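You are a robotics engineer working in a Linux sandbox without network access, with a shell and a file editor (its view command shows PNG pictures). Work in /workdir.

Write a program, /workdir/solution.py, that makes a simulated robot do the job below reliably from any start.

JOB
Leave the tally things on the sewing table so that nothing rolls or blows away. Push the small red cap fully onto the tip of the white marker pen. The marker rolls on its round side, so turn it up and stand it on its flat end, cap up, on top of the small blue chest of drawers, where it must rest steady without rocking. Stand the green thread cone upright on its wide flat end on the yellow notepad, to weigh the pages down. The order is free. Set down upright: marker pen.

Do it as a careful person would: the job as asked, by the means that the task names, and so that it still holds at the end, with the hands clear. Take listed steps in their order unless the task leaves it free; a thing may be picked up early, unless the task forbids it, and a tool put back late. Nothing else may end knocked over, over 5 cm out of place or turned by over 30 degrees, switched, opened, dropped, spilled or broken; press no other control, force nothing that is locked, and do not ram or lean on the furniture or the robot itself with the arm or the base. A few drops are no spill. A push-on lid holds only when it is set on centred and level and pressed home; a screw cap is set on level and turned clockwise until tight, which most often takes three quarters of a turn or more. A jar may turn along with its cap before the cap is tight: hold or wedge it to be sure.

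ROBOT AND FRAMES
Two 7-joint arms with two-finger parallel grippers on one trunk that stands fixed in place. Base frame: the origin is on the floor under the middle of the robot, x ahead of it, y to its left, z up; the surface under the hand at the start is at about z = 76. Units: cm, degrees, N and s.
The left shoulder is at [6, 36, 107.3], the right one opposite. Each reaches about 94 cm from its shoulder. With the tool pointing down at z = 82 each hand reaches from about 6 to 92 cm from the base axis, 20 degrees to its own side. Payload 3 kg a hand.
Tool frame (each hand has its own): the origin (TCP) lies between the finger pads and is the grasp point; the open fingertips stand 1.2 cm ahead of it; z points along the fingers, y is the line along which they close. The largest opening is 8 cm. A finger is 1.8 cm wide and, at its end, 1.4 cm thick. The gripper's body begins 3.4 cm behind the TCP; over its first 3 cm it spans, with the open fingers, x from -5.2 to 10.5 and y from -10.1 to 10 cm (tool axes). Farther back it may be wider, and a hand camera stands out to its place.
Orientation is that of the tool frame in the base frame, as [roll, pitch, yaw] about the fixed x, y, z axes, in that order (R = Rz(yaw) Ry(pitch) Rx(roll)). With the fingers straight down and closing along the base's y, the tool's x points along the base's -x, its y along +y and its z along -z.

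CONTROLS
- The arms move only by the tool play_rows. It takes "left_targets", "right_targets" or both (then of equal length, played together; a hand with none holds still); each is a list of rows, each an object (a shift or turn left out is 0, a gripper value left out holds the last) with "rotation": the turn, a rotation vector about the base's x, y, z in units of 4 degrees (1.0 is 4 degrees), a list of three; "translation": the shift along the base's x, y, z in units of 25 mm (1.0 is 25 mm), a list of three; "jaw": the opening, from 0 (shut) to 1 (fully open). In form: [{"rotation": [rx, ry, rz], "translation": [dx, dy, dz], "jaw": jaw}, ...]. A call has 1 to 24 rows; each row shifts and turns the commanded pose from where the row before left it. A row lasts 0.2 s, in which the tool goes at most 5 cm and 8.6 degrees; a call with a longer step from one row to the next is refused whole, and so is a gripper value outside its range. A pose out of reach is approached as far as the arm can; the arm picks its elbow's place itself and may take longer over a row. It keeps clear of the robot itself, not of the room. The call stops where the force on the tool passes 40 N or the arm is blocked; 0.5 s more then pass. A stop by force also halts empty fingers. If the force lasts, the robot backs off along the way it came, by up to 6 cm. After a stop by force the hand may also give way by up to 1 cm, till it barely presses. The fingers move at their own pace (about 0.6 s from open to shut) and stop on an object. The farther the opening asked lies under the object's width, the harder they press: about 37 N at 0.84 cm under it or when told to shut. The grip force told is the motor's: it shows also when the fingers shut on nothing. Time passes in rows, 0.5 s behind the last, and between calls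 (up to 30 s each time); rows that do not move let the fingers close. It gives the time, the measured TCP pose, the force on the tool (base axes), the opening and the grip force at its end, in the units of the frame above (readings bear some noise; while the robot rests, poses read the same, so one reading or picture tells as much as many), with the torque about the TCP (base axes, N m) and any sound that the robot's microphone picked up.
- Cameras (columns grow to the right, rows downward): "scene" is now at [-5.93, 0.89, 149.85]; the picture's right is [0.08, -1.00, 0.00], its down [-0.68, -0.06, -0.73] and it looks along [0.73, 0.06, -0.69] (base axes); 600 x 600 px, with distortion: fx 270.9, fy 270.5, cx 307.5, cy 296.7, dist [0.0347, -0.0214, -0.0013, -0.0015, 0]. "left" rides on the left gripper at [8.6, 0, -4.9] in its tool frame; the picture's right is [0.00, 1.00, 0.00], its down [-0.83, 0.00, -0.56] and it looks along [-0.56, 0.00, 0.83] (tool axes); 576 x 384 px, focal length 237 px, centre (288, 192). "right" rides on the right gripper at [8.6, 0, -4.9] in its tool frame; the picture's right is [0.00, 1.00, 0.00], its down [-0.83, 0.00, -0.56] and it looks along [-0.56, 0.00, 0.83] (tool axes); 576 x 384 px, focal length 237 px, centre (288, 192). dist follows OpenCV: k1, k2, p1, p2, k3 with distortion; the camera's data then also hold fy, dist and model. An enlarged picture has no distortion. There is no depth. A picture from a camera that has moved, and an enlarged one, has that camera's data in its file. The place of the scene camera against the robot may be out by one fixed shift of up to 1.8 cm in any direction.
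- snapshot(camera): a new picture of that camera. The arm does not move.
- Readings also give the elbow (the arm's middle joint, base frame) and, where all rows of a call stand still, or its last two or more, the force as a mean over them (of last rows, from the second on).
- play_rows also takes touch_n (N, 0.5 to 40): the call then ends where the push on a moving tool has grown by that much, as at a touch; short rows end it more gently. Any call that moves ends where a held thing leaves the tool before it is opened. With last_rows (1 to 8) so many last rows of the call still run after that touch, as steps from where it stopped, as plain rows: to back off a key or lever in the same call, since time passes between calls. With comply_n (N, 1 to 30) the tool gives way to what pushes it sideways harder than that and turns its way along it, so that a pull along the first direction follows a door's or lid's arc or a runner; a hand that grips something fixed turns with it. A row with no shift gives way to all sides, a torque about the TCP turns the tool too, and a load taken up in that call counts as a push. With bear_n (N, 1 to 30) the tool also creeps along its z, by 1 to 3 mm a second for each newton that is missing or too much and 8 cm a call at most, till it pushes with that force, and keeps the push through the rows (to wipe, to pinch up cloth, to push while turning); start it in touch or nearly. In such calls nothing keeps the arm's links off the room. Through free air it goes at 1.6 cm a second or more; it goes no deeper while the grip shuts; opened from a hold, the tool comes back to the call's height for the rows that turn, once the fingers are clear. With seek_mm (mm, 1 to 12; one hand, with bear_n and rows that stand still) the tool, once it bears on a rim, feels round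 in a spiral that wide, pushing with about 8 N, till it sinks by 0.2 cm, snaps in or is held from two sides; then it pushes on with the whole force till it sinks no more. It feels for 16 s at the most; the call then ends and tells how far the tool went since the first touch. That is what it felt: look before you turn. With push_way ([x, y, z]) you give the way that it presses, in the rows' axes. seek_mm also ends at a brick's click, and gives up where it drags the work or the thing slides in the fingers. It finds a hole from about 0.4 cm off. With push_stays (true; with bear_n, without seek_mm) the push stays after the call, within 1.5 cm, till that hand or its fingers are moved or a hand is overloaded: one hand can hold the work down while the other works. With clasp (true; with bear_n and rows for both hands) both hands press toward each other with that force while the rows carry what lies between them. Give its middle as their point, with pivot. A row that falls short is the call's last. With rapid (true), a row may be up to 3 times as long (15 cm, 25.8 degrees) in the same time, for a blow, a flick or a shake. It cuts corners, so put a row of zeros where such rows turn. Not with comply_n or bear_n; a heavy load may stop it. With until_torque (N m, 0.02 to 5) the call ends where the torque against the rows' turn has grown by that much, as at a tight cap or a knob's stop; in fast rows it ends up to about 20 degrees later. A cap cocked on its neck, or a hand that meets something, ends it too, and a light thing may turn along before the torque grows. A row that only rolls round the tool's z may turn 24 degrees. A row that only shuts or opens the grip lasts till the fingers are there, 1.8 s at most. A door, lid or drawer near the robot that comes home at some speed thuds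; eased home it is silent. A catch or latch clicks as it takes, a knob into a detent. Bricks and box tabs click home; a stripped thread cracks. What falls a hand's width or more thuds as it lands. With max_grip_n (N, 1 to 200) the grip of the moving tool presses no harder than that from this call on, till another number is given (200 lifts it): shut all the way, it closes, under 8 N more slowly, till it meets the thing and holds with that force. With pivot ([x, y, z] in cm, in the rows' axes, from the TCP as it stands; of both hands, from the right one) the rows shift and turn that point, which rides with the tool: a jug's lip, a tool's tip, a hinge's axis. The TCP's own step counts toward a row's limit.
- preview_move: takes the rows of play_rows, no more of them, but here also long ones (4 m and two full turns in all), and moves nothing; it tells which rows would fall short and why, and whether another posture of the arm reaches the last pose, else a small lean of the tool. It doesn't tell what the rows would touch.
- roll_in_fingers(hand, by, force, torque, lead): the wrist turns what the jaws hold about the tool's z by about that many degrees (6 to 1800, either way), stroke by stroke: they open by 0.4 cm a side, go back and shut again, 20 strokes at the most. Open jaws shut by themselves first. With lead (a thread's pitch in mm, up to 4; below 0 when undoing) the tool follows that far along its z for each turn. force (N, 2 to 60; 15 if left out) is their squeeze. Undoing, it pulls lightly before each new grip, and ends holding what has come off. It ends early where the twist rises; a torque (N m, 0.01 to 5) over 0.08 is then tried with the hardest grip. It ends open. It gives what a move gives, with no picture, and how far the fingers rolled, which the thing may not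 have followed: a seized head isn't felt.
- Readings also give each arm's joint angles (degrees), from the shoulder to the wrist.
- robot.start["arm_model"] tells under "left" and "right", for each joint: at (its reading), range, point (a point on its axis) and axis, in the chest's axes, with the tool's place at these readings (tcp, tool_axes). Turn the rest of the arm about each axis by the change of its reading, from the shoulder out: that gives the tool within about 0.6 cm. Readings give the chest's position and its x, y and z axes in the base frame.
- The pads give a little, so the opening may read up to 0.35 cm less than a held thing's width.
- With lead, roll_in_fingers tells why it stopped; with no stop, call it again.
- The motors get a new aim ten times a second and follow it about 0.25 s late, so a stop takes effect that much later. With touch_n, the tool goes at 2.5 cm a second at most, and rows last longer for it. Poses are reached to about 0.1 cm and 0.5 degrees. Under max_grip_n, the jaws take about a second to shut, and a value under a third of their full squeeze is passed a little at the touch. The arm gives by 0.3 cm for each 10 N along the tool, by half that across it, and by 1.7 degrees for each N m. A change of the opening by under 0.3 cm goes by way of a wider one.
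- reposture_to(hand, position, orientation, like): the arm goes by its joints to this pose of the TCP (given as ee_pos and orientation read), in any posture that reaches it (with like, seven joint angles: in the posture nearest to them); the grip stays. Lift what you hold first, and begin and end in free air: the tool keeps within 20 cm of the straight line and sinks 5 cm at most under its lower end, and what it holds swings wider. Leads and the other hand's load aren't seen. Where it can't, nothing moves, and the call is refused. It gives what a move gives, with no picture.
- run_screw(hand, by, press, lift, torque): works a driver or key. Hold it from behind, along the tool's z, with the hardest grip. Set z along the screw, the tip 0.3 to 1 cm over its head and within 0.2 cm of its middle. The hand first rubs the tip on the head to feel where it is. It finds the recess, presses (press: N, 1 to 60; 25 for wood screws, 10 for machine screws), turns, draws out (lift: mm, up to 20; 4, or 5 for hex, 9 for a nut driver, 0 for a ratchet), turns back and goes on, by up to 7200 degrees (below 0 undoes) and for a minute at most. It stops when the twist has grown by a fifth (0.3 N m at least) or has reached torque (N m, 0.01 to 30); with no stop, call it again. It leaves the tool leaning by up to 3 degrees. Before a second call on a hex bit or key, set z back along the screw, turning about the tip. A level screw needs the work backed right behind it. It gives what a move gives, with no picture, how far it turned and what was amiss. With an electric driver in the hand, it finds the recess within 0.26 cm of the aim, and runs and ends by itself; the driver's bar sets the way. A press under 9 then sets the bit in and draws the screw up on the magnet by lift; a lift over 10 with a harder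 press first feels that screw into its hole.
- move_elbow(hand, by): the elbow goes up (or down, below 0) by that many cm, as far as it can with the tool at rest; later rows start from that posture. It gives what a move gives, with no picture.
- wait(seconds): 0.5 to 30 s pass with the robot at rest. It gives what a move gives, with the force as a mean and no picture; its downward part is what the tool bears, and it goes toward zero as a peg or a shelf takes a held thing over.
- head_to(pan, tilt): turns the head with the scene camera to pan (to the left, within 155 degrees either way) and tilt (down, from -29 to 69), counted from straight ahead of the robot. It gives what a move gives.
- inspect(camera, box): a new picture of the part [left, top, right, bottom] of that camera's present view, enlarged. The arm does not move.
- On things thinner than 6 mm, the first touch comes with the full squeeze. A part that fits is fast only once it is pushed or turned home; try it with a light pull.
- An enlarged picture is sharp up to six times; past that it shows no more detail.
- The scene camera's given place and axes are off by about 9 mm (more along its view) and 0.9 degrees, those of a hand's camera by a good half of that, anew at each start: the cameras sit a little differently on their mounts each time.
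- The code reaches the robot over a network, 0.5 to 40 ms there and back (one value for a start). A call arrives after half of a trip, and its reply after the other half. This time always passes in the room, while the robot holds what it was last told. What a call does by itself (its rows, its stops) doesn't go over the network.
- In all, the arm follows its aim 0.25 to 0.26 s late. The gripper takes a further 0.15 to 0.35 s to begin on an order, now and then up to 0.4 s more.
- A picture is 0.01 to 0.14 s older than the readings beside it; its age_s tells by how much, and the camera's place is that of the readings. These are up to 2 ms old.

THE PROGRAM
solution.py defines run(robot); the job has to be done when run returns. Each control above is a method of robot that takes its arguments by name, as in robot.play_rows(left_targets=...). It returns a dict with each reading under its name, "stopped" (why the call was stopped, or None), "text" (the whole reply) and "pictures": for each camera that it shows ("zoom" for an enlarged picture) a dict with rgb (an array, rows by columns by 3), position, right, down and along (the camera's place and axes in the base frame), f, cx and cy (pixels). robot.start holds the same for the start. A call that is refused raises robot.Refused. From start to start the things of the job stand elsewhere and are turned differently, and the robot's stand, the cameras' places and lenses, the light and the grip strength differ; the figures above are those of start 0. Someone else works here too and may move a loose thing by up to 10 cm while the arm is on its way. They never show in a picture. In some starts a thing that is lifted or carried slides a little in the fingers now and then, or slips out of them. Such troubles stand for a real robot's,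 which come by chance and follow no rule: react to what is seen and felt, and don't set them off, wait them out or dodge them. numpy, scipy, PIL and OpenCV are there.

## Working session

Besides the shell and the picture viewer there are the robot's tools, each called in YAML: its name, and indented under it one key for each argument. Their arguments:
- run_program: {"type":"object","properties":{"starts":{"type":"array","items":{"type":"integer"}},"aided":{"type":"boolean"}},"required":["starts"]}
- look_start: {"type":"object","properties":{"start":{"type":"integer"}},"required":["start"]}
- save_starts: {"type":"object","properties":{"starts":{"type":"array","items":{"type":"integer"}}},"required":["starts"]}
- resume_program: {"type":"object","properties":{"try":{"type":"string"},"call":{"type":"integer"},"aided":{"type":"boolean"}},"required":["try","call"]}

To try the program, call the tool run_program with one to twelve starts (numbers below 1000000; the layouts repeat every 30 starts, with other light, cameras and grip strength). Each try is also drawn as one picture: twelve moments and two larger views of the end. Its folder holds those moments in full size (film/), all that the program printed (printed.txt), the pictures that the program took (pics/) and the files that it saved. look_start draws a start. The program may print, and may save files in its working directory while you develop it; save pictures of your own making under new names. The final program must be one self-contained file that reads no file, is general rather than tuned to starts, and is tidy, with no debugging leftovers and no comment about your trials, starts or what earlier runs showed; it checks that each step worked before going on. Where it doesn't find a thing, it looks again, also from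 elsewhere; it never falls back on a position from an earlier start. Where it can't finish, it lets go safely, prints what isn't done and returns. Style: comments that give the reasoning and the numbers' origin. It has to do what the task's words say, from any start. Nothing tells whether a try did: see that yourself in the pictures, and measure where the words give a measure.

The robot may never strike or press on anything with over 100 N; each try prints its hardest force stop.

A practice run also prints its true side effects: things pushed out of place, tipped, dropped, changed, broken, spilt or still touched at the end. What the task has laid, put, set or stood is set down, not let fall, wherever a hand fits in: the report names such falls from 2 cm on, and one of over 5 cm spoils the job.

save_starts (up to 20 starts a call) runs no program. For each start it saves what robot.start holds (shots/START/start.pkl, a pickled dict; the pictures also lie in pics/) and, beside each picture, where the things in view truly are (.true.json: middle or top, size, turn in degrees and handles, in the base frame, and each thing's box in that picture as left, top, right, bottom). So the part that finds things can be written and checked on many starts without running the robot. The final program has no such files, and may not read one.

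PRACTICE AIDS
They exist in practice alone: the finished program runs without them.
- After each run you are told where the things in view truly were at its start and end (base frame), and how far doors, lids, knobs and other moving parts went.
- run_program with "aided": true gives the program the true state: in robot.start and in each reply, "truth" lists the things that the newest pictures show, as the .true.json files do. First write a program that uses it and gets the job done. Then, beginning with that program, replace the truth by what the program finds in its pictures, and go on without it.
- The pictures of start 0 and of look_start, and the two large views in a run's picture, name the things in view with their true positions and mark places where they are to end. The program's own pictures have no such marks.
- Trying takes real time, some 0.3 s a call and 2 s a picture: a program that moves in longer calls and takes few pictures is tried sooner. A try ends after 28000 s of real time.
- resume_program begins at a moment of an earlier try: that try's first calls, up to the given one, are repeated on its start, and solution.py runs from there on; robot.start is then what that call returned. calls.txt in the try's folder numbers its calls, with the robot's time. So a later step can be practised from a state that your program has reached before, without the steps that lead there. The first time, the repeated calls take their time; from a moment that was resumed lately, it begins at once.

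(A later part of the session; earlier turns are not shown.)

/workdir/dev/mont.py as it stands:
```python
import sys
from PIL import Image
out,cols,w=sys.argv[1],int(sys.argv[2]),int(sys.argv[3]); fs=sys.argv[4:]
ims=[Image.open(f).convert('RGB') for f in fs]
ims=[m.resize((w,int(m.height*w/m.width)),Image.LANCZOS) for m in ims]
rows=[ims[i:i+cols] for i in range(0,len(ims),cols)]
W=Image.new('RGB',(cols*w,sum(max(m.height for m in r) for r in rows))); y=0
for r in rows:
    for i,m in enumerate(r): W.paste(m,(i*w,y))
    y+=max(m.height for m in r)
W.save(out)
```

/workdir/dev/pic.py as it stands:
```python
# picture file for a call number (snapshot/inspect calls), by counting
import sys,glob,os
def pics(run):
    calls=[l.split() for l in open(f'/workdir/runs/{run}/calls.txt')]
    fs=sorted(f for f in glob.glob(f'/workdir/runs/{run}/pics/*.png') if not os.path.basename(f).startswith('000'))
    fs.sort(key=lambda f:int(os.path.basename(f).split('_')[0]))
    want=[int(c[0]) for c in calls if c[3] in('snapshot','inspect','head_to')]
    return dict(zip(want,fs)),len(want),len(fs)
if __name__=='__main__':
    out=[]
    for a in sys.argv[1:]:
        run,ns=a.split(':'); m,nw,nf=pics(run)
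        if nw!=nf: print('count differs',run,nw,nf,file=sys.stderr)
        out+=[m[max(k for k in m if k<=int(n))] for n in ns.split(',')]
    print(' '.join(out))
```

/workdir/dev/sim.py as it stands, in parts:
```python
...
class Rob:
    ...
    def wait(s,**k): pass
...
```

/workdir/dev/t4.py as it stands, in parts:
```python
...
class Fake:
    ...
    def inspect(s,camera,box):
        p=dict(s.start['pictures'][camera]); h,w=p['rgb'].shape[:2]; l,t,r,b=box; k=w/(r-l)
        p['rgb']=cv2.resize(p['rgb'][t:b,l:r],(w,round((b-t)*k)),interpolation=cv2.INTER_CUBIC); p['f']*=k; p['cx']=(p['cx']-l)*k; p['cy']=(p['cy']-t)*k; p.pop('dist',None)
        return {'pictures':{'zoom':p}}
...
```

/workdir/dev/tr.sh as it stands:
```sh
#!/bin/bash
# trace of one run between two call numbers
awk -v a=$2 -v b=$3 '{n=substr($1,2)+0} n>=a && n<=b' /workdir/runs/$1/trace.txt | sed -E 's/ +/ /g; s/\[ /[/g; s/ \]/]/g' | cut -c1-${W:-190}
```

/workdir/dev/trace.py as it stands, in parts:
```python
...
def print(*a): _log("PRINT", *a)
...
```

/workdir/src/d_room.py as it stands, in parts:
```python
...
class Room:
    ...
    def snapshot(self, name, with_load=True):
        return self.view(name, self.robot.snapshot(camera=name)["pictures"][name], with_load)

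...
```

View /tmp/m.png

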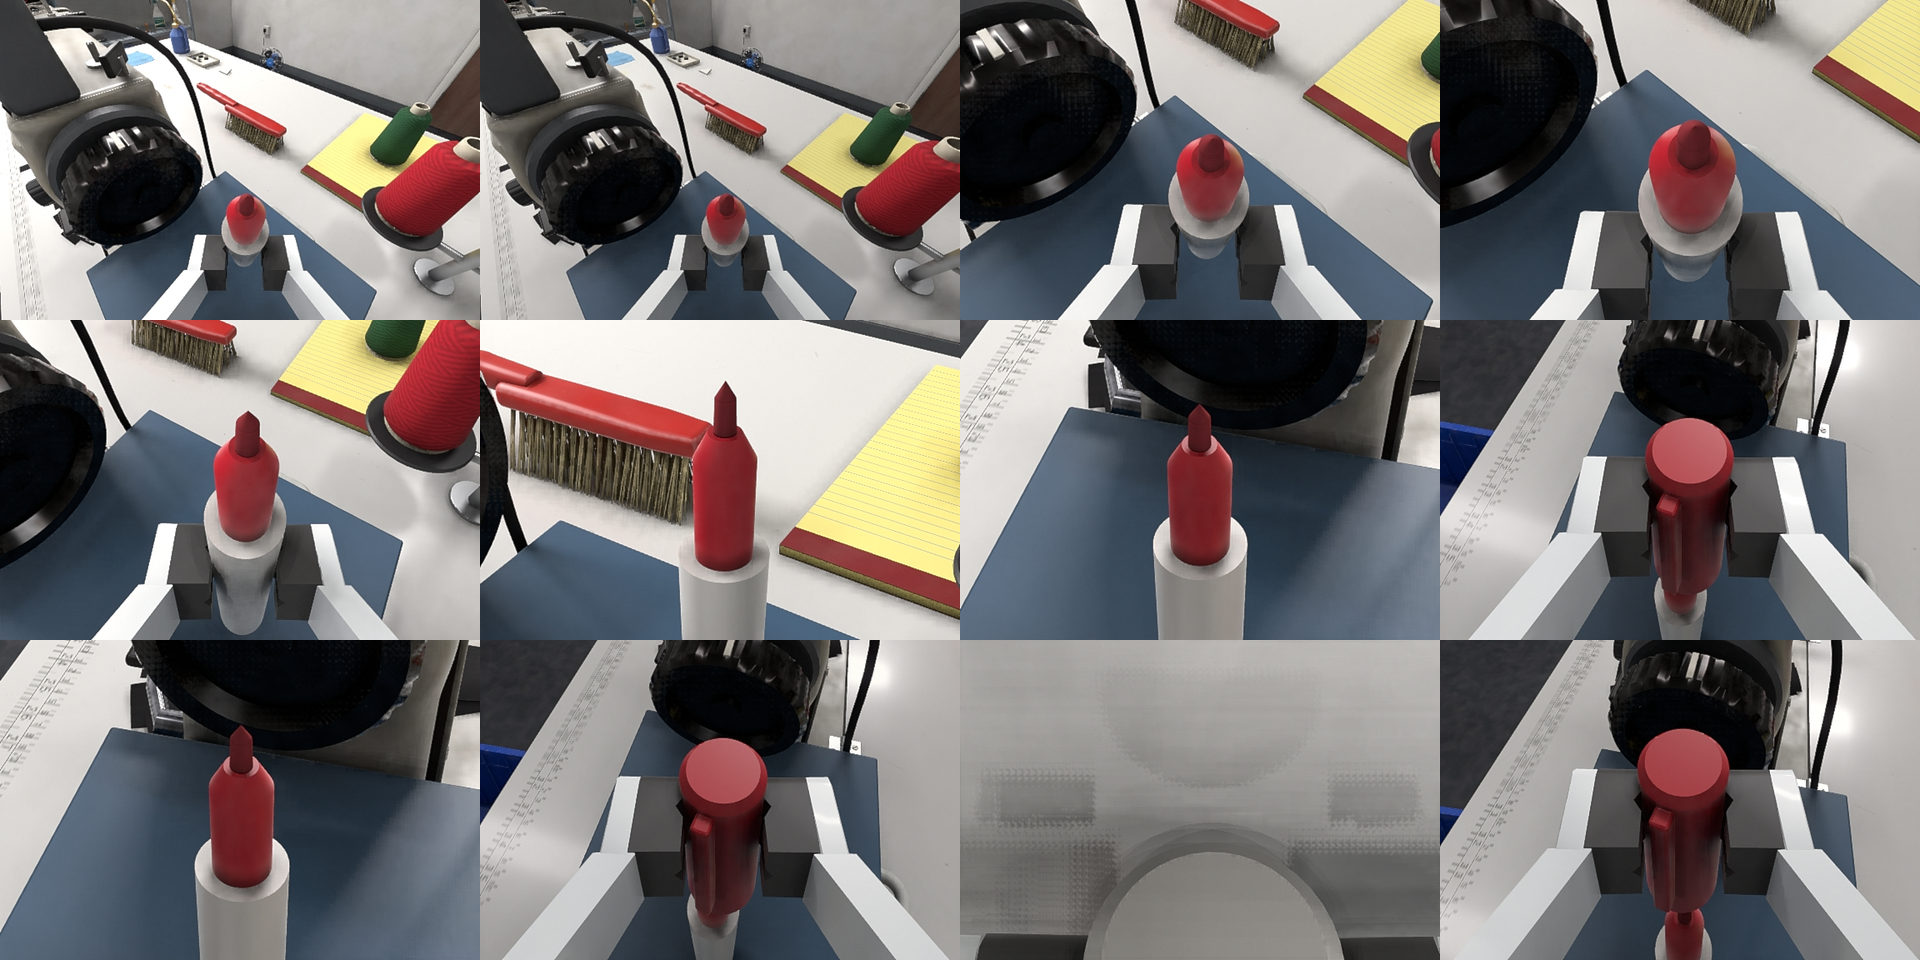

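```bash
cd /workdir && dev/tr.sh 021_start48 270 730 | grep -E "load|hook|sight marker|take|feel 4 T" | cut -c1-130
```

```text
[272 343s] load cap [-2.86 0.04 0.77] z[1. -0. -0.06] h90 tilt 6.1 open 1.58 iou 0.93 
[274 347s] PRINT hook False [0.56]
[279 353s] sight marker left [78.71 17.84 88.2] z[0. 0. 1.] h-61 iou 0.95 seen 0.97 
[282 358s] load cap [-2.83 0.03 0.83] z[1. -0. -0.05] h90 tilt 6.2 open 1.58 iou 0.92 
[284 361s] PRINT hook False [0.59]
[289 368s] load cap [-3.06 0.06 0.84] z[1. -0. -0.03] h90 tilt 7.2 open 1.58 iou 0.97 
[292 369s] sight marker left [78.74 17.81 88.2] z[0. 0. 1.] h-55 iou 0.93 seen 0.98 
[295 374s] load cap [-3.13 0.03 0.66] z[1. -0. 0.03] h90 tilt 3.6 open 1.58 iou 0.91 
[297 377s] PRINT hook False [1.24]
[302 383s] sight marker left [78.73 17.84 88.2] z[0. 0. 1.] h-55 iou 0.93 seen 0.98 
[305 387s] load cap [-3.19 0.06 0.5] z[1. -0. 0.08] h89 tilt 6.5 open 1.58 iou 0.91 
[307 391s] PRINT hook False [1.16]
[312 397s] sight marker left [78.73 17.82 88.2] z[0. 0. 1.] h-56 iou 0.93 seen 0.98 
[315 402s] load cap [-3.14 0.07 0.49] z[1. -0. 0.08] h89 tilt 6.8 open 1.58 iou 0.91 
[317 405s] PRINT hook False [1.21]
[322 411s] load cap [-3.08 0.03 0.87] z[1. -0. -0.02] h90 tilt 0.9 open 1.58 iou 0.98 
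[325 413s] sight marker left [78.73 17.82 88.2] z[0. 0. 1.] h-55 iou 0.94 seen 0.98 
[328 417s] load cap [-3.17 0.06 0.82] z[1. -0. 0.01] h90 tilt 1.6 open 1.58 iou 0.92 
[343 438s] feel 4 True [77.85 17.68 102.9] goal [77.9 17.7 99.64] F [-1.7 0.2 1.6] [24. 26. -3. 109. -136. 54. -28.]
[343 438s] PRINT hook False [0.37, 0.22, 0.21, 0.24, 0.24, 0.26]
[348 444s] sight marker left [78.69 17.75 88.2] z[0. 0. 1.] h-56 iou 0.93 seen 0.98 
[351 449s] load cap [-3.19 0.05 0.78] z[1. -0. 0.02] h90 tilt 2.2 open 1.58 iou 0.93 
[366 469s] feel 4 True [77.91 17.64 102.9] goal [77.88 17.61 99.65] F [0. -0.7 1.9] [24. 26. -3. 109. -137. 54. -27.]
[366 469s] PRINT hook False [0.39, 0.21, 0.21, 0.19, 0.22, 0.26]
[371 475s] sight marker left [78.58 17.68 88.2] z[0. 0. 1.] h-48 iou 0.94 seen 0.98 
[374 480s] load cap [-3.16 0.06 0.59] z[1. -0. 0.07] h89 tilt 5.3 open 1.58 iou 0.92 
[376 483s] PRINT hook False [1.19]
[394 523s] sight marker left [78.57 17.62 88.2] z[0. 0. 1.] h-48 iou 0.97 seen 0.97 
[409 540s] PRINT take cap left grip 80 open 1.59
[411 540s] load cap [-2.89 -0.12 1.12] z[0.98 -0. -0.17] h-64 tilt 89.9 open 1.59 iou 0.94 
[414 542s] load cap [-2.84 -0.12 1.12] z[0.98 -0. -0.18] h-61 tilt 89.5 open 1.59 iou 0.94 
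[419 559s] sight marker left [78.62 17.61 88.2] z[0. 0. 1.] h-47 iou 0.97 seen 0.97 
[422 563s] load cap [-2.68 0.02 0.86] z[0.99 -0. -0.1] h-78 tilt 4.4 open 1.59 iou 0.87 
[424 566s] PRINT hook False [1.22]
[429 572s] sight marker left [78.59 17.64 88.2] z[0. 0. 1.] h-47 iou 0.97 seen 0.97 
[432 576s] load cap [-2.71 -0.01 0.85] z[1. -0. -0.09] h-76 tilt 5.0 open 1.62 iou 0.88 
[434 579s] PRINT hook False [1.19]
[439 585s] sight marker left [78.6 17.63 88.2] z[0. 0. 1.] h-48 iou 0.97 seen 0.97 
[444 589s] load cap [-2.74 -0.01 0.84] z[1. -0. -0.09] h-74 tilt 4.9 open 1.62 iou 0.87 
[446 596s] PRINT hook False [1.17]
[462 631s] sight marker left [78.59 17.58 88.2] z[0. 0. 1.] h-48 iou 0.97 seen 0.97 
[477 648s] PRINT take cap left grip 80 open 1.6
[481 648s] load cap [-3.65 -0.13 1.46] z[0.99 0. -0.17] h-70 tilt 94.6 open 1.6 iou 0.82 
[486 653s] load cap [-3.63 -0.12 1.47] z[0.98 -0. -0.18] h-68 tilt 94.1 open 1.6 iou 0.86 
[490 668s] sight marker left [78.58 17.62 88.2] z[0. 0. 1.] h-49 iou 0.98 seen 0.97 
[495 672s] load cap [-3.41 -0.05 1.31] z[0.99 0. -0.15] h-72 tilt 1.7 open 1.6 iou 0.86 
[510 696s] feel 4 True [78.03 18.19 102.74] goal [78.08 18.22 100.04] F [-0.1 0. 1.6] [-42. 46. 62. 102. 92. 26. 36.]
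[510 696s] PRINT hook False [0.28, -0.29, -0.4, -0.36, -0.36, -0.31]
[515 703s] sight marker left [78.58 17.61 88.2] z[0. 0. 1.] h-48 iou 0.97 seen 0.97 
[520 707s] load cap [-3.42 -0.01 1.03] z[1. 0. -0.08] h-77 tilt 5.7 open 1.6 iou 0.85 
[522 714s] PRINT hook False [0.64]
[527 721s] sight marker left [78.59 17.61 88.2] z[0. 0. 1.] h-48 iou 0.97 seen 0.97 
[532 725s] load cap [-3.4 0.01 0.92] z[1. 0. -0.05] h-80 tilt 7.3 open 1.6 iou 0.84 
[534 732s] PRINT hook False [0.68]
[550 769s] sight marker left [78.57 17.61 88.2] z[0. 0. 1.] h-47 iou 0.97 seen 0.97 
[565 790s] sight marker left [78.51 17.67 88.2] z[0. 0. 1.] h-48 iou 0.97 seen 0.97 
[580 808s] PRINT take cap left grip 80 open 1.62
[584 808s] load cap [-2.61 -0.12 0.99] z[0.98 -0. -0.17] h-67 tilt 90.0 open 1.62 iou 0.85 
[587 814s] load cap [-2.63 -0.13 0.97] z[0.99 0. -0.16] h-65 tilt 90.8 open 1.61 iou 0.93 
[591 826s] sight marker left [78.61 17.6 88.2] z[0. 0. 1.] h-50 iou 0.98 seen 0.97 
[594 830s] load cap [-2.6 0.01 0.73] z[1. 0. -0.07] h-81 tilt 4.8 open 1.61 iou 0.87 
[596 833s] PRINT hook False [1.3]
[601 839s] sight marker left [78.59 17.6 88.2] z[0. 0. 1.] h-49 iou 0.97 seen 0.97 
[604 844s] load cap [-2.69 0.01 0.69] z[1. 0. -0.05] h-83 tilt 5.9 open 1.61 iou 0.87 
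[606 847s] PRINT hook False [1.21]
[611 853s] sight marker left [78.62 17.6 88.2] z[0. 0. 1.] h-49 iou 0.98 seen 0.97 
[614 857s] load cap [-2.8 0.01 0.71] z[1. 0. -0.05] h-81 tilt 5.8 open 1.61 iou 0.87 
[616 860s] PRINT hook False [1.2]
[635 902s] sight marker left [78.55 17.63 88.2] z[0. 0. 1.] h-48 iou 0.97 seen 0.97 
[649 916s] PRINT take cap left grip 80 open 1.62
[651 916s] load cap [-3.31 -0.09 1.62] z[0.98 -0. -0.18] h-46 tilt 97.0 open 1.62 iou 0.90 
[654 918s] load cap [-3.52 -0.1 1.68] z[0.98 -0. -0.2] h-38 tilt 95.8 open 1.62 iou 0.92 
[658 934s] sight marker left [78.58 17.62 88.2] z[0. 0. 1.] h-49 iou 0.97 seen 0.97 
[661 938s] load cap [-3.1 -0. 0.95] z[1. -0. -0.01] h-88 tilt 11.2 open 1.54 iou 0.97 
[676 958s] feel 4 True [77.97 18.42 102.91] goal [78.03 18.36 99.58] F [-0.2 -0.4 1.3] [-25. 34. 35. 104. 111. 50. 32.]
[676 958s] PRINT hook False [0.35, 0.24, 0.24, 0.28, 0.3, 0.35]
[681 964s] sight marker left [78.41 17.69 88.2] z[0. 0. 1.] h-49 iou 0.97 seen 0.97 
[684 968s] load cap [-3.18 0.02 0.94] z[1. -0. 0.] h-92 tilt 12.0 open 1.54 iou 0.98 
[699 989s] feel 4 True [77.91 18.47 102.9] goal [77.85 18.46 99.64] F [0.2 0.5 0.4] [-25. 34. 34. 105. 112. 50. 31.]
[699 989s] PRINT hook False [0.34, 0.18, 0.15, 0.19, 0.21, 0.24]
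[704 996s] sight marker left [78.44 17.7 88.2] z[0. 0. 1.] h-49 iou 0.97 seen 0.97 
[707 1000s] load cap [-3.14 0.01 0.96] z[1. -0. 0.01] h-93 tilt 11.9 open 1.54 iou 0.96 
[722 1024s] feel 4 True [77.85 18.57 100.49] goal [77.86 18.49 99.61] F [-0.2 1.5 1.8] [-24. 36. 33. 105. 113. 52. 29.]
[722 1024s] PRINT hook True [0.3, 0.21, 0.16, 0.22, -0.03, -0.34]
```

```bash
cd /workdir && W=160 dev/tr.sh 021_start51 72 192 | grep -v -E "mount|go right"; echo; W=160 dev/tr.sh 021_start59 84 200 | grep -v -E "mount|go right"
```

```text
[73 77s] sight chest left [79.41 12.46 76.] z[0. 0. 1.] h120 iou 0.97 seen 1.01 
[75 82s] go left [60.39 29.12 85.36] z[0.18 0.11 -0.98] h-146 [41. 22. -30. 134. 8. 19. 39.] 3.0s
[77 82s] sight marker left [66.93 34.34 76.9] z[-0.82 -0.57 0.] h-145 iou 0.98 seen 0.99 
[80 84s] sight marker left [66.92 34.31 76.9] z[-0.83 -0.56 0.] h-146 iou 0.98 seen 0.99 
[82 88s] feel 4 False [61.66 30.62 78.94] goal [61.59 30.67 78.72] F [0.4 -0.7 0.2] [32. 32. -23. 130. 13. 12. 35.]
[83 90s] feel 4 False [61.83 30.8 77.53] goal [61.8 30.81 77.55] F [-0.1 -0.2 -0.1] [30. 34. -21. 128. 14. 12. 34.]
[85 93s] PRINT Trying again: the fingers missed the marker
[86 100s] feel 8 False [61.77 30.75 93.05] goal [61.83 30.8 93.] F [-0.3 0. 0.3] [42. 13. -36. 131. -1. 30. 43.]
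[89 104s] go left [67.48 16.28 108.93] z[0.24 -0.08 -0.97] h162 [40. 10. -24. 109. 6. 48. -4.] 1.8s
[91 104s] sight chest left [79.38 12.48 76.] z[0. 0. 1.] h120 iou 0.97 seen 1.01 
[93 109s] go left [60.35 29.88 85.3] z[0.18 0.12 -0.98] h-145 [42. 22. -33. 134. 9. 19. 39.] 2.3s
[95 109s] sight marker left [67.44 27.8 76.9] z[-0.44 -0.9 0.] h-116 iou 0.97 seen 1.02 
[95 109s] PRINT Trying again: the marker has moved
[96 114s] feel 8 False [60.32 29.88 93.11] goal [60.35 29.88 93.] F [-0.5 -0.1 -0.6] [49. 11. -42. 134. -3. 29. 46.]
[99 118s] go left [67.29 16.34 109.06] z[0.24 -0.08 -0.97] h162 [46. 10. -29. 109. 6. 48. -5.] 1.9s
[101 118s] sight chest left [79.38 12.48 76.] z[0. 0. 1.] h120 iou 0.97 seen 1.01 
[103 125s] go left [69.94 32.51 82.13] z[-0.36 -0.73 -0.58] h-117 [6. 59. -23. 72. 58. 98. 32.] 4.8s
[105 125s] sight marker left [67.35 27.84 76.9] z[-0.43 -0.9 0.] h-116 iou 0.94 seen 0.56 
[108 127s] sight marker left [67.58 27.74 76.9] z[-0.45 -0.89 0.] h-117 iou 0.94 seen 0.56 
[110 131s] feel 4 False [67.36 27.59 78.28] goal [67.48 27.55 78.24] F [0.6 -0.6 0.3] [11. 58. -21. 81. 60. 92. 30.]
[111 132s] feel 4 False [67.07 26.74 77.65] goal [67.04 26.67 77.55] F [1.5 0.8 1.5] [11. 58. -21. 82. 60. 90. 30.]
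[112 134s] PRINT take marker left grip 145 open 1.64
[114 141s] go left [61.27 34.4 80.56] z[0.04 -0.81 -0.58] h-87 [12. 39. -26. 114. 76. 76. 29.] 4.9s
[115 145s] feel 2 True [61.34 34.45 77.64] goal [61.23 34.45 77.26] F [0.9 -0.2 1.4] [12. 44. -26. 112. 79. 76. 27.]
[119 148s] sight marker left [61.27 35.48 76.88] z[0.06 -1. -0.] h143 iou 0.95 seen 0.56 
[119 148s] PRINT moved clear
[119 148s] PRINT Trying again: the marker was in an awkward place and had to be moved first
[120 153s] feel 8 False [60.69 40.91 92.95] goal [60.82 40.93 93.] F [0.1 -0.9 0.9] [11. 26. -34. 115. 65. 84. 37.]
[123 160s] go left [67.57 16.27 109.02] z[0.24 -0.07 -0.97] h162 [39. 10. -23. 109. 5. 48. -3.] 3.1s
[125 160s] sight chest left [79.39 12.45 76.] z[0. 0. 1.] h120 iou 0.97 seen 1.01 
[127 166s] go left [61.89 27.65 85.27] z[-0.01 0.21 -0.98] h-86 [50. 30. -39. 122. 11. 39. 99.] 3.6s
[129 166s] sight marker left [61.38 35.56 76.88] z[0.05 -1. -0.] h142 iou 0.98 seen 0.99 
[132 167s] sight marker left [61.41 35.53 76.88] z[0.05 -1. -0.] h142 iou 0.98 seen 0.99 
[134 171s] feel 4 False [61.7 28.89 78.74] goal [61.74 29.09 78.72] F [-0.1 0.7 -0.2] [44. 37. -33. 121. 16. 31. 95.]
[135 173s] feel 4 False [61.64 29.38 77.59] goal [61.73 29.34 77.55] F [0.4 0.8 0.] [43. 39. -32. 121. 17. 30. 94.]
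[136 175s] PRINT take marker left grip 78 open 1.64
[138 175s] load marker [-5.9 -0.05 1.92] z[0.98 -0. -0.2] h-3 tilt 90.1 open 1.64 iou 0.98 
[141 177s] load marker [-5.92 -0.04 2.05] z[0.98 -0. -0.22] h-2 tilt 89.1 open 1.68 iou 0.98 
[143 189s] PRINT carry stop 2.5 True [73.06 18.63 94.63] goal [78.25 14. 97.42] F [-0.4 0.6 0.1] [8. 26. 0. 112. 110. 42. 39.]
[143 189s] PRINT Trying again: the left arm was stopped: stopped in row 7 (left hand): the force on the tool changed by as much as was asked; the commanded pose
[145 189s] load marker [-5.99 -0.07 1.99] z[0.98 -0. -0.19] h-3 tilt 13.0 open 1.67 iou 0.95 
[146 191s] PRINT carry stop 2.5 True [73.17 18.46 94.76] goal [78.79 12.96 97.47] F [-0.2 0.8 0.1] [9. 26. 0. 112. 111. 42. 39.]
[146 191s] PRINT Trying again: the left arm was stopped: stopped in row 1 (left hand): the force on the tool changed by as much as was asked; the commanded pose
[148 191s] load marker [-5.97 -0.06 2.05] z[0.98 0. -0.2] h-1 tilt 12.6 open 1.67 iou 0.96 
[149 192s] PRINT carry stop 2.5 True [73.29 18.34 94.72] goal [78.31 14.21 97.46] F [-0.2 0.8 0.] [9. 26. 0. 112. 110. 42. 39.]
[149 192s] PRINT Trying again: the left arm was stopped: stopped in row 1 (left hand): the force on the tool changed by as much as was asked; the commanded pose
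[151 204s] go left [61.55 29.51 80.6] z[0.17 0.12 -0.98] h-146 [44. 32. -32. 129. 26. 17. 26.] 13.8s
[152 208s] feel 2 True [61.47 29.49 78.12] goal [61.41 29.54 77.2] F [-0.9 0.3 0.1] [41. 35. -28. 128. 28. 14. 24.]
[156 211s] sight marker left [66.95 33.09 77.32] z[-0.84 -0.55 -0.] h35 iou 0.93 seen 0.99 
[157 215s] feel 8 False [60.08 28.74 93.02] goal [60.1 28.61 93.] F [0.1 -0.4 0.4] [63. 14. -53. 134. 6. 29. 39.]
[160 219s] go left [67.34 16.14 109.07] z[0.25 -0.08 -0.97] h162 [56. 11. -41. 109. 10. 48. -6.] 1.5s
[162 219s] sight chest left [79.39 12.45 76.] z[0. 0. 1.] h120 iou 0.97 seen 1.01 
[164 224s] go left [60.49 28.73 85.51] z[0.18 0.11 -0.98] h-146 [55. 26. -43. 133. 25. 21. 27.] 1.9s
[166 224s] sight marker left [66.91 33.11 77.32] z[-0.83 -0.55 -0.] h35 iou 0.93 seen 0.99 
[169 225s] sight marker left [66.9 33.12 77.32] z[-0.83 -0.55 -0.] h35 iou 0.93 seen 0.99 
[171 229s] feel 4 False [61.4 29.6 78.5] goal [61.51 29.56 78.72] F [0.3 -0.2 -1.1] [44. 36. -31. 128. 32. 15. 22.]
[172 231s] feel 4 False [61.66 29.82 77.6] goal [61.72 29.7 77.55] F [0.1 0.2 -0.1] [42. 37. -30. 127. 33. 14. 21.]
[173 232s] PRINT take marker left grip 78 open 1.66
[175 232s] load marker [-6.14 0.03 1.99] z[0.98 -0. -0.21] h4 tilt 90.1 open 1.66 iou 0.96 
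[178 235s] load marker [-6.18 -0.02 2.13] z[0.97 -0. -0.22] h-2 tilt 89.6 open 1.62 iou 0.88 
[180 251s] go left [78.87 13.02 97.65] z[0.68 -0.7 -0.22] h-44 [25. 33. -13. 101. 130. 46. 40.] 18.8s
[181 251s] sight chest left [79.34 12.41 76.] z[0. 0. 1.] h120 iou 0.72 seen 0.20 
[185 251s] PRINT Trying again: cannot see how the marker sits in the fingers
[186 258s] PRINT lost at [23. 15. 22.] tilt 8
[186 258s] STOP stopped in row 4 (left hand): the held thing left the tool; the commanded pose is now the measured one
[187 260s] feel 8 False [75.77 14.23 103.15] goal [75.76 14.22 103.12] F [-0.1 0.2 -0.2] [25. 24. -15. 108. 119. 47. 38.]
[190 262s] sight marker left [79.44 12.04 88.2] z[0. 0. 1.] h4 iou 0.96 seen 0.95 
[190 262s] PRINT landed [('marker', [27.0, 13.0, 18.0], 'up')] chest [27. 13.]
[192 270s] go left [76.58 12.81 110.02] z[0.24 -0.08 -0.97] h162 [42. 30. -30. 82. 18. 58. -9.] 3.3s

[85 97s] load marker [-6.02 0.08 1.95] z[0.98 -0. -0.21] h-33 tilt 89.8 open 1.66 iou 0.97 
[87 108s] PRINT carry stop 2.5 True [71.55 22.57 94.15] goal [79.07 19.47 97.49] F [0.3 -0.7 -0.8] [17. 26. -12. 105. 48. 49. 48.]
[87 108s] PRINT Trying again: the left arm was stopped: stopped in row 8 (left hand): the force on the tool changed by as much as was asked; the commanded pose 
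[89 108s] load marker [-5.84 0.03 2.51] z[0.96 -0. -0.28] h-25 tilt 47.8 open 1.65 iou 0.89 
[91 114s] go left [78.93 19.66 97.57] z[0.37 -0.89 -0.28] h-69 [2. 36. 0. 95. 94. 61. 51.] 10.3s
[92 114s] sight chest left [80.42 18.05 76.] z[0. 0. 1.] h-85 iou 0.93 seen 0.27 
[94 114s] load marker [-5.7 -0.02 2.87] z[0.95 -0. -0.32] h-24 tilt 2.2 open 1.65 iou 0.93 
[97 116s] load marker [-5.61 -0.02 3.01] z[0.94 -0. -0.33] h-22 tilt 1.0 open 1.65 iou 0.94 
[99 119s] feel 2 True [78.85 19.77 94.66] goal [78.77 19.87 93.24] F [0.1 -0.4 0.2] [3. 38. -0. 94. 92. 59. 51.]
[103 123s] sight marker left [79.25 18.66 88.2] z[-0. 0. 1.] h-79 iou 0.97 seen 0.98 
[105 129s] go left [54.75 16.39 90.82] z[0.24 -0.09 -0.97] h158 [28. 7. -6. 142. 2. 15. -1.] 3.3s
[107 129s] sight cap left [57.98 15.01 76.] z[0. 0. 1.] h-89 iou 0.99 seen 0.94 
[108 131s] go left [55.31 14.88 86.94] z[0.34 0. -0.94] h-178 [47. 16. -24. 141. -18. 7. 43.] 1.4s
[110 131s] sight cap left [57.93 15.03 76.] z[0. 0. 1.] h-89 iou 0.98 seen 0.98 
[113 133s] sight cap left [57.93 15.05 76.] z[0. 0. 1.] h-88 iou 0.98 seen 0.98 
[115 137s] feel 4 False [57.49 15.14 80.73] goal [57.52 15.04 80.63] F [0. -0.3 -1.] [41. 28. -19. 136. -16. 0. 42.]
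[116 139s] feel 4 False [57.94 15.08 79.58] goal [57.93 15.05 79.5] F [-0.1 0.1 -0.6] [39. 30. -18. 134. -15. -1. 42.]
[118 140s] PRINT take cap left grip 20 open 2.12
[120 140s] load cap [1.1 0.2 3.33] z[-0.35 0. -0.94] h-92 tilt 0.3 open 2.12 iou 0.98 
[123 142s] load cap [1.33 0.22 4.04] z[-0.34 -0. -0.94] h-93 tilt 0.7 open 2.09 iou 0.97 
[124 157s] go left [76.54 19.9 108.93] z[0.28 -0.18 -0.94] h147 [4. 21. 9. 93. 5. 48. -24.] 15.9s
[126 157s] sight marker left [79.21 18.77 88.2] z[-0. 0. 1.] h-80 iou 0.97 seen 0.98 
[129 159s] load cap [1.32 0.2 4.37] z[-0.32 0. -0.95] h-93 tilt 1.1 open 2.07 iou 0.95 
[144 185s] feel 4 True [79.06 18.7 101.57] goal [78.99 18.67 101.03] F [-0.1 0.3 1.4] [6. 31. 8. 89. 3. 44. -23.]
[144 185s] PRINT hook True [0.39, -0.1, -0.18, -0.28, -0.49, -0.77]
[145 188s] heard: snap
[145 188s] feel 18 True [79.08 18.66 101.41] goal [79.06 18.7 98.57] F [0.3 -0.6 2.8] [5. 31. 8. 90. 4. 43. -24.]
[147 192s] heard: thud
[148 192s] sight capped marker left None
[148 192s] PRINT Trying again: the capped marker is not where it was
[149 194s] feel 8 False [76.89 20.18 113.89] goal [76.86 20.2 113.88] F [-0.1 0.8 -0.7] [4. 21. 9. 86. 4. 56. -23.]
[151 196s] sight capped marker left None
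[155 196s] sight capped marker right [68.44 26.01 76.9] z[-0.31 -0.95 0.] h-18 iou 0.95 seen 0.90 
[157 201s] go left [68.12 20.89 108.85] z[0.25 -0.06 -0.97] h166 [8. 8. 6. 111. -1. 47. 0.] 1.3s
[159 201s] sight chest left [80.54 18.07 76.] z[0. 0. 1.] h-85 iou 0.98 seen 1.01 
[161 209s] go left [62.35 17.79 82.16] z[0.61 0.55 -0.57] h42 [27. 32. 1. 120. -89. 51. -35.] 3.9s
[164 209s] sight capped marker left [68.31 26.19 76.9] z[-0.31 -0.95 0.] h-18 iou 0.86 seen 0.39 
[167 213s] sight capped marker left [68.32 26.18 76.9] z[-0.31 -0.95 0.] h-18 iou 0.87 seen 0.39 
[169 217s] feel 4 False [66.4 21.98 78.23] goal [66.36 21.73 78.24] F [0.4 -0.5 0.2] [24. 40. -2. 113. -94. 47. -34.]
[170 219s] feel 4 True [67.15 22.28 77.68] goal [67.09 22.39 77.55] F [0.4 -0.4 0.] [23. 41. -2. 112. -94. 46. -34.]
[171 220s] PRINT take capped marker left grip 35 open 2.34
[173 225s] go left [62.52 22.22 80.89] z[0.61 0.55 -0.57] h42 [25. 32. -2. 122. -94. 47. -32.] 3.8s
[174 229s] feel 2 True [62.56 22.31 77.78] goal [62.56 22.2 77.36] F [-0.9 -0.2 -0.5] [25. 36. -2. 120. -96. 48. -29.]
[178 233s] sight capped marker left [64.44 25.91 76.9] z[-0.44 -0.9 0.] h-26 iou 0.95 seen 0.72 
[178 233s] PRINT moved clear
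[178 233s] PRINT Trying again: the capped marker was in an awkward place and had to be moved first
[179 239s] feel 8 False [57.78 17.79 93.11] goal [57.69 17.81 93.] F [-0.9 -0.1 0.1] [28. 12. 3. 132. -80. 54. -45.]
[182 245s] go left [68.29 21.04 108.97] z[0.25 -0.06 -0.97] h166 [14. 8. -0. 110. 0. 47. -0.] 3.1s
[184 245s] sight chest left [80.57 18.1 76.] z[0. 0. 1.] h-85 iou 0.99 seen 1.01 
[186 252s] go left [60.58 18.98 85.47] z[0.12 0.17 -0.98] h-126 [28. 23. -10. 125. -16. 30. 87.] 3.0s
[188 252s] sight capped marker left [64.32 25.89 76.9] z[-0.43 -0.9 0.] h-26 iou 0.98 seen 0.88 
[191 254s] sight capped marker left [64.33 25.87 76.9] z[-0.43 -0.9 0.] h-26 iou 0.98 seen 0.88 
[193 258s] feel 4 False [61.52 20.17 78.82] goal [61.5 20.08 78.72] F [0.3 -0.1 -0.3] [27. 32. -10. 122. -15. 23. 87.]
[194 260s] feel 4 False [61.63 20.15 77.54] goal [61.65 20.28 77.55] F [0.3 0.1 0.4] [27. 34. -10. 122. -15. 22. 87.]
[195 262s] PRINT take capped marker left grip 78 open 1.66
[196 262s] load capped marker [-6.09 0.13 1.93] z[0.98 0. -0.21] h-84 tilt 90.0 open 1.66 iou 0.97 
[198 264s] load capped marker [-6.03 0.11 1.97] z[0.98 0. -0.22] h-84 tilt 89.6 open 1.66 iou 0.97 
[200 278s] go left [77.85 20.23 97.51] z[0.2 -0.96 -0.22] h-77 [-21. 43. 26. 91. 73. 62. 53.] 19.2s
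```

```bash
cd /workdir && python3 dev/mont.py /tmp/m.png 4 480 $(python3 dev/pic.py 021_start51:84,144,145,182,183 021_start59:129,148 021_start48:661,707,591,594,328); sed -n 140,150p runs/021_start59/calls.txt | cut -c1-260; ls runs/021_start59 runs/021_start59/film
```

```text
140 177.1 s play_rows
141 178.2 s play_rows
142 180.2 s play_rows
143 180.9 s play_rows
144 185.0 s play_rows
145 187.9 s play_rows
146 189.3 s play_rows
147 191.6 s play_rows
148 191.6 s snapshot
149 194.4 s play_rows
150 195.5 s play_rows
runs/021_start59:
calls.txt
film
film.png
pics
printed.txt
solution.py
trace.txt

runs/021_start59/film:
00_0s.png
01_19s.png
02_36s.png
03_60s.png
04_81s.png
05_105s.png
06_129s.png
07_167s.png
08_200s.png
09_225s.png
10_271s.png
11_306s.png
```

View /tmp/m.png

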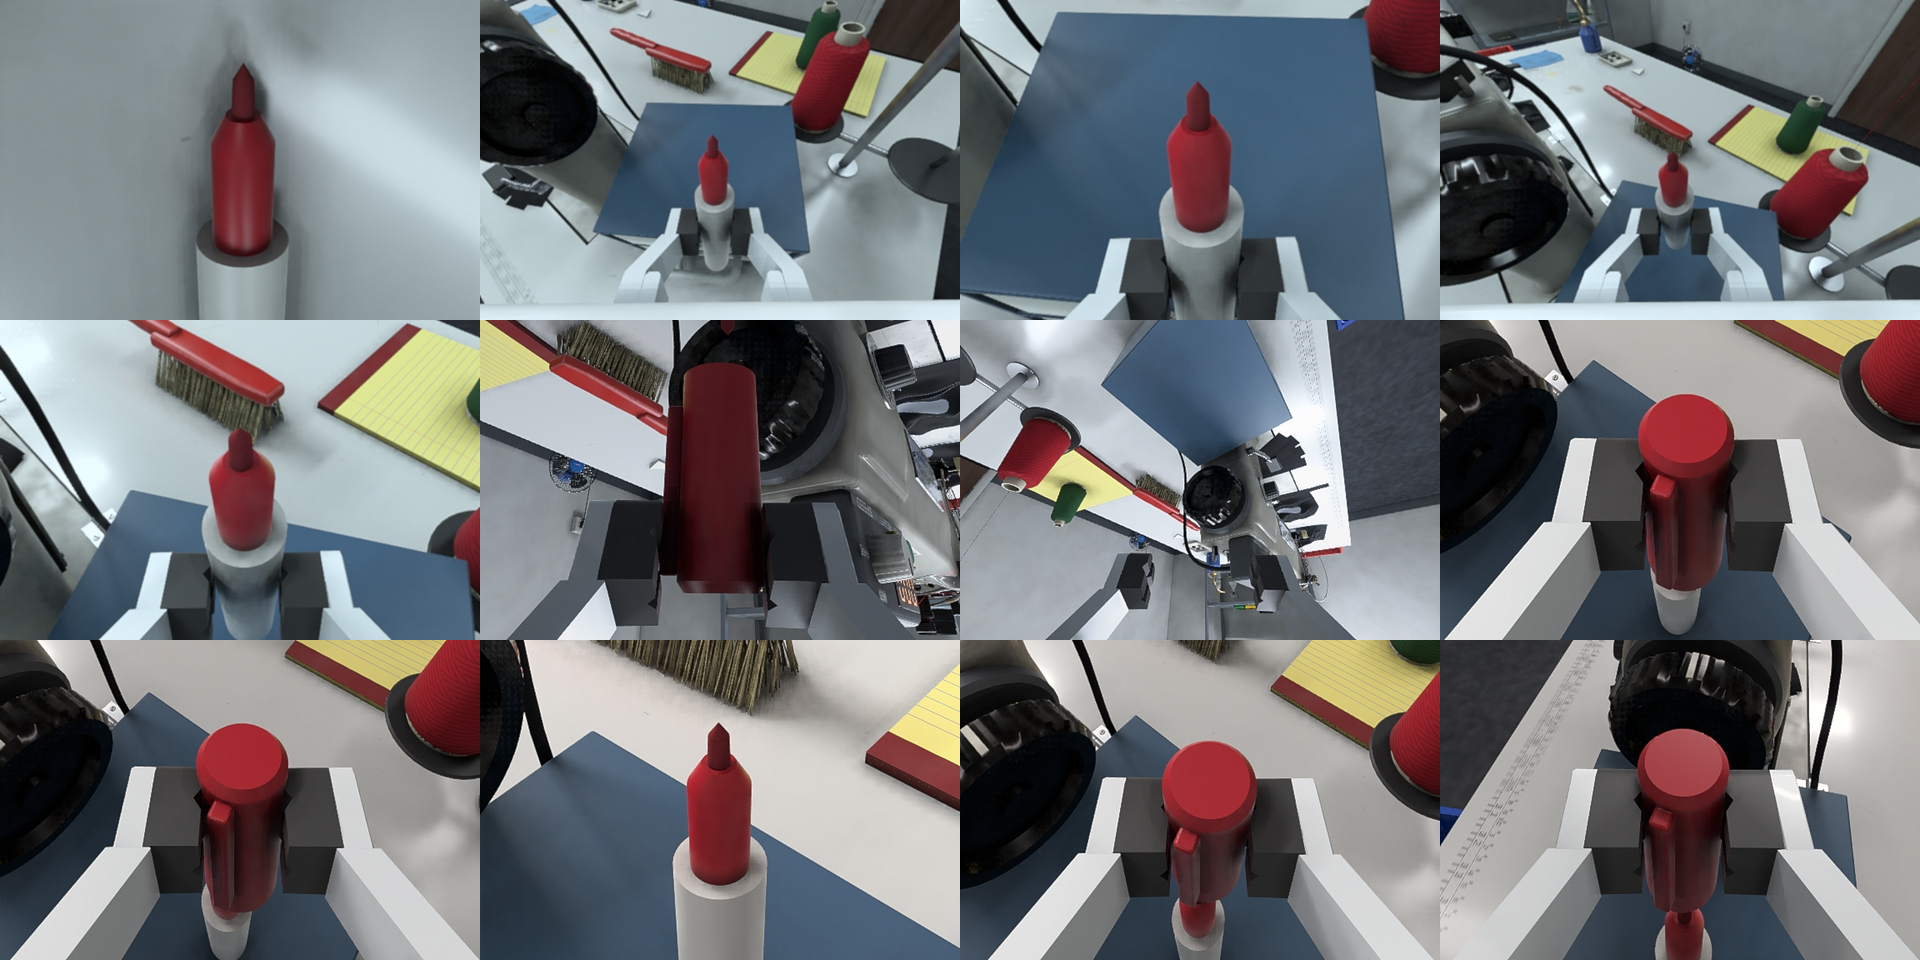

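```bash
cd /workdir && cp solution.py /tmp/keep_solution.py && cat > solution.py <<'EOF'
import numpy as np
def run(robot):
    def show(tag, r=None):
        if r: print(tag, r["time"], r["left_ee_pos"], r["left_orientation"], "F", r["left_force"], "T", r["left_wrist_torque"], r["left_opening"], r["left_grip_force"], [l for l in r["text"].splitlines() if l.startswith("heard")])
        s = robot.snapshot(camera="left")
        for t in s.get("truth") or []:
            if "marker" in t["name"]: print("   ", {k: v for k, v in t.items() if k != "box"})
    show("start", robot.start)
    robot.inspect(camera="left", box=[168, 100, 408, 260])
    r = robot.play_rows(left_targets=[{"jaw": (robot.start["left_opening"] + 2.6) / 8}]); show("open", r)
    robot.inspect(camera="left", box=[168, 100, 408, 260])
    for k in range(2):
        r = robot.wait(seconds=0.5); show("wait", r)
EOF
```

```text
(no output)
```

resume_program:
  try: "021_start59"
  call: 145
  aided: true

```text
start 59: the program ran to its end; ended at 190 s after 9 calls; force stops 0; side effects: none; picture: runs/022_start59/film.png
truly, at the start (base frame, cm): marker pen middle [61.9, 25.9, 76.9], turned 124.0 degrees; small parts chest middle [80.5, 18.0, 82.1], turned -85.0 degrees; green thread cone middle [57.0, -36.2, 82.0], turned 29.0 degrees; tally pad middle [89.4, -31.9, 76.4], turned -6.0 degrees; red thread cone middle [73.5, -9.0, 89.0], turned 180.0 degrees; handwheel middle [88.3, 14.5, 96.2], turned to 0.0 degrees (shut 0.0, open 360.0); speed dial middle [93.9, 18.5, 103.7], turned to 0.0 degrees (shut -90.0, open 90.0); upper parts drawer middle [80.6, 17.2, 83.7], slid to 0.0 (shut 0.0, open 11.0); marker cap middle [58.0, 14.8, 78.3], turned 180.0 degrees; bobbin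 winder latch middle [93.3, 11.9, 102.0], turned to -35.0 degrees (shut -35.0, open 10.0); bobbin winder spindle middle [96.5, 12.4, 101.4], turned to 0.0 degrees (shut 0.0, open 360.0); stitch length dial middle [96.5, 20.6, 92.8], turned to -15.0 degrees (shut -105.0, open 105.0); lower parts drawer middle [80.6, 17.2, 77.9], slid to 0.0 (shut 0.0, open 11.0); reverse lever middle [96.3, 21.0, 86.8], turned to -0.0 degrees (shut 0.0, open 25.0)
truly, at the end (base frame, cm): marker pen middle [78.2, 15.5, 89.1], turned 65.0 degrees; small parts chest middle [80.5, 18.0, 82.1], turned -85.0 degrees; green thread cone middle [89.5, -33.3, 82.8], turned 21.0 degrees; tally pad middle [89.4, -31.9, 76.4], turned -6.0 degrees; handwheel middle [88.3, 14.5, 96.2], turned to 1.1 degrees (shut 0.0, open 360.0); upper parts drawer middle [80.6, 17.2, 83.7], slid to 0.0 (shut 0.0, open 11.0); lower parts drawer middle [80.6, 17.2, 77.9], slid to 0.0 (shut 0.0, open 11.0); reverse lever middle [96.3, 21.0, 86.8], turned to -0.0 degrees (shut 0.0, open 25.0); marker cap middle [58.0, 14.8, 78.3], turned 180.0 degrees; red thread cone middle [73.5, -9.0, 89.0], turned 180.0 degrees; binding strip middle [110.5, 16.0, 76.6]; hand brush middle [110.0, -12.0, 79.9], turned -176.0 degrees
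truly, parts that move: handwheel turns from 0 (shut) to 360 (open) degrees: 0 at the start, 0 to 1.1 on the way, 1.1 at the end; speed dial turns from -90 (shut) to 90 (open) degrees: 0 at the start, 0 to 0 on the way, 0 at the end; upper parts drawer slides from 0 (shut) to 110 (open) mm: 0 at the start, 0 to 0 on the way, 0 at the end; bobbin winder latch turns from -35 (shut) to 10 (open) degrees: -35 at the start, -35 to -35 on the way, -35 at the end; bobbin winder spindle turns from 0 (shut) to 360 (open) degrees: 0 at the start, 0 to 0 on the way, 0 at the end; stitch length dial turns from -105 (shut) to 105 (open) degrees: -15 at the start, -15 to -15 on the way, -15 at the end; lower parts drawer slides from 0 (shut) to 110 (open) mm: 0 at the start, 0 to 0 on the way, 0 at the end; reverse lever turns from 0 (shut) to 25 (open) degrees: -0 at the start, -0 to -0 on the way, -0 at the end
start 186.2 [76.35, 15.67, 96.54] [-161.8, -18.0, 176.0] F [0.1, -0.4, 0.0] T [0.0, -0.02, -0.04] 0.0 20.9 []
    {'name': 'marker pen', 'centre': [78.2, 15.5, 89.1], 'size': [1.8, 1.8, 12.2], 'yaw': 65.0, 'tilt': 90, 'foot_top_z': [88.0, 90.2]}
    {'name': 'marker cap', 'centre': [58.0, 14.8, 78.3], 'size': [1.8, 2.2, 4.7], 'yaw': 180.0, 'tilt': 0, 'foot_top_z': [76.0, 80.7]}
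open 187.6 [76.35, 15.69, 96.54] [-161.8, -18.0, 176.1] F [0.5, 0.5, -0.9] T [0.0, -0.02, 0.0] 2.56 0.0 []
    {'name': 'marker pen', 'centre': [78.2, 15.5, 89.1], 'size': [1.8, 1.8, 12.2], 'yaw': 65.0, 'tilt': 90, 'foot_top_z': [88.0, 90.2]}
    {'name': 'marker cap', 'centre': [58.0, 14.8, 78.3], 'size': [1.8, 2.2, 4.7], 'yaw': 180.0, 'tilt': 0, 'foot_top_z': [76.0, 80.7]}
wait 188.7 [76.35, 15.69, 96.54] [-161.8, -18.0, 176.1] F [0.5, -0.8, 0.3] T [0.0, 0.03, -0.01] 2.56 0.1 []
    {'name': 'marker pen', 'centre': [78.2, 15.5, 89.1], 'size': [1.8, 1.8, 12.2], 'yaw': 65.0, 'tilt': 90, 'foot_top_z': [88.0, 90.2]}
    {'name': 'marker cap', 'centre': [58.0, 14.8, 78.3], 'size': [1.8, 2.2, 4.7], 'yaw': 180.0, 'tilt': 0, 'foot_top_z': [76.0, 80.7]}
wait 189.8 [76.35, 15.69, 96.54] [-161.8, -18.0, 176.1] F [-0.4, 0.0, -0.5] T [-0.02, 0.01, 0.03] 2.56 0.1 []
    {'name': 'marker pen', 'centre': [78.2, 15.5, 89.1], 'size': [1.8, 1.8, 12.2], 'yaw': 65.0, 'tilt': 90, 'foot_top_z': [88.0, 90.2]}
    {'name': 'marker cap', 'centre': [58.0, 14.8, 78.3], 'size': [1.8, 2.2, 4.7], 'yaw': 180.0, 'tilt': 0, 'foot_top_z': [76.0, 80.7]}
```

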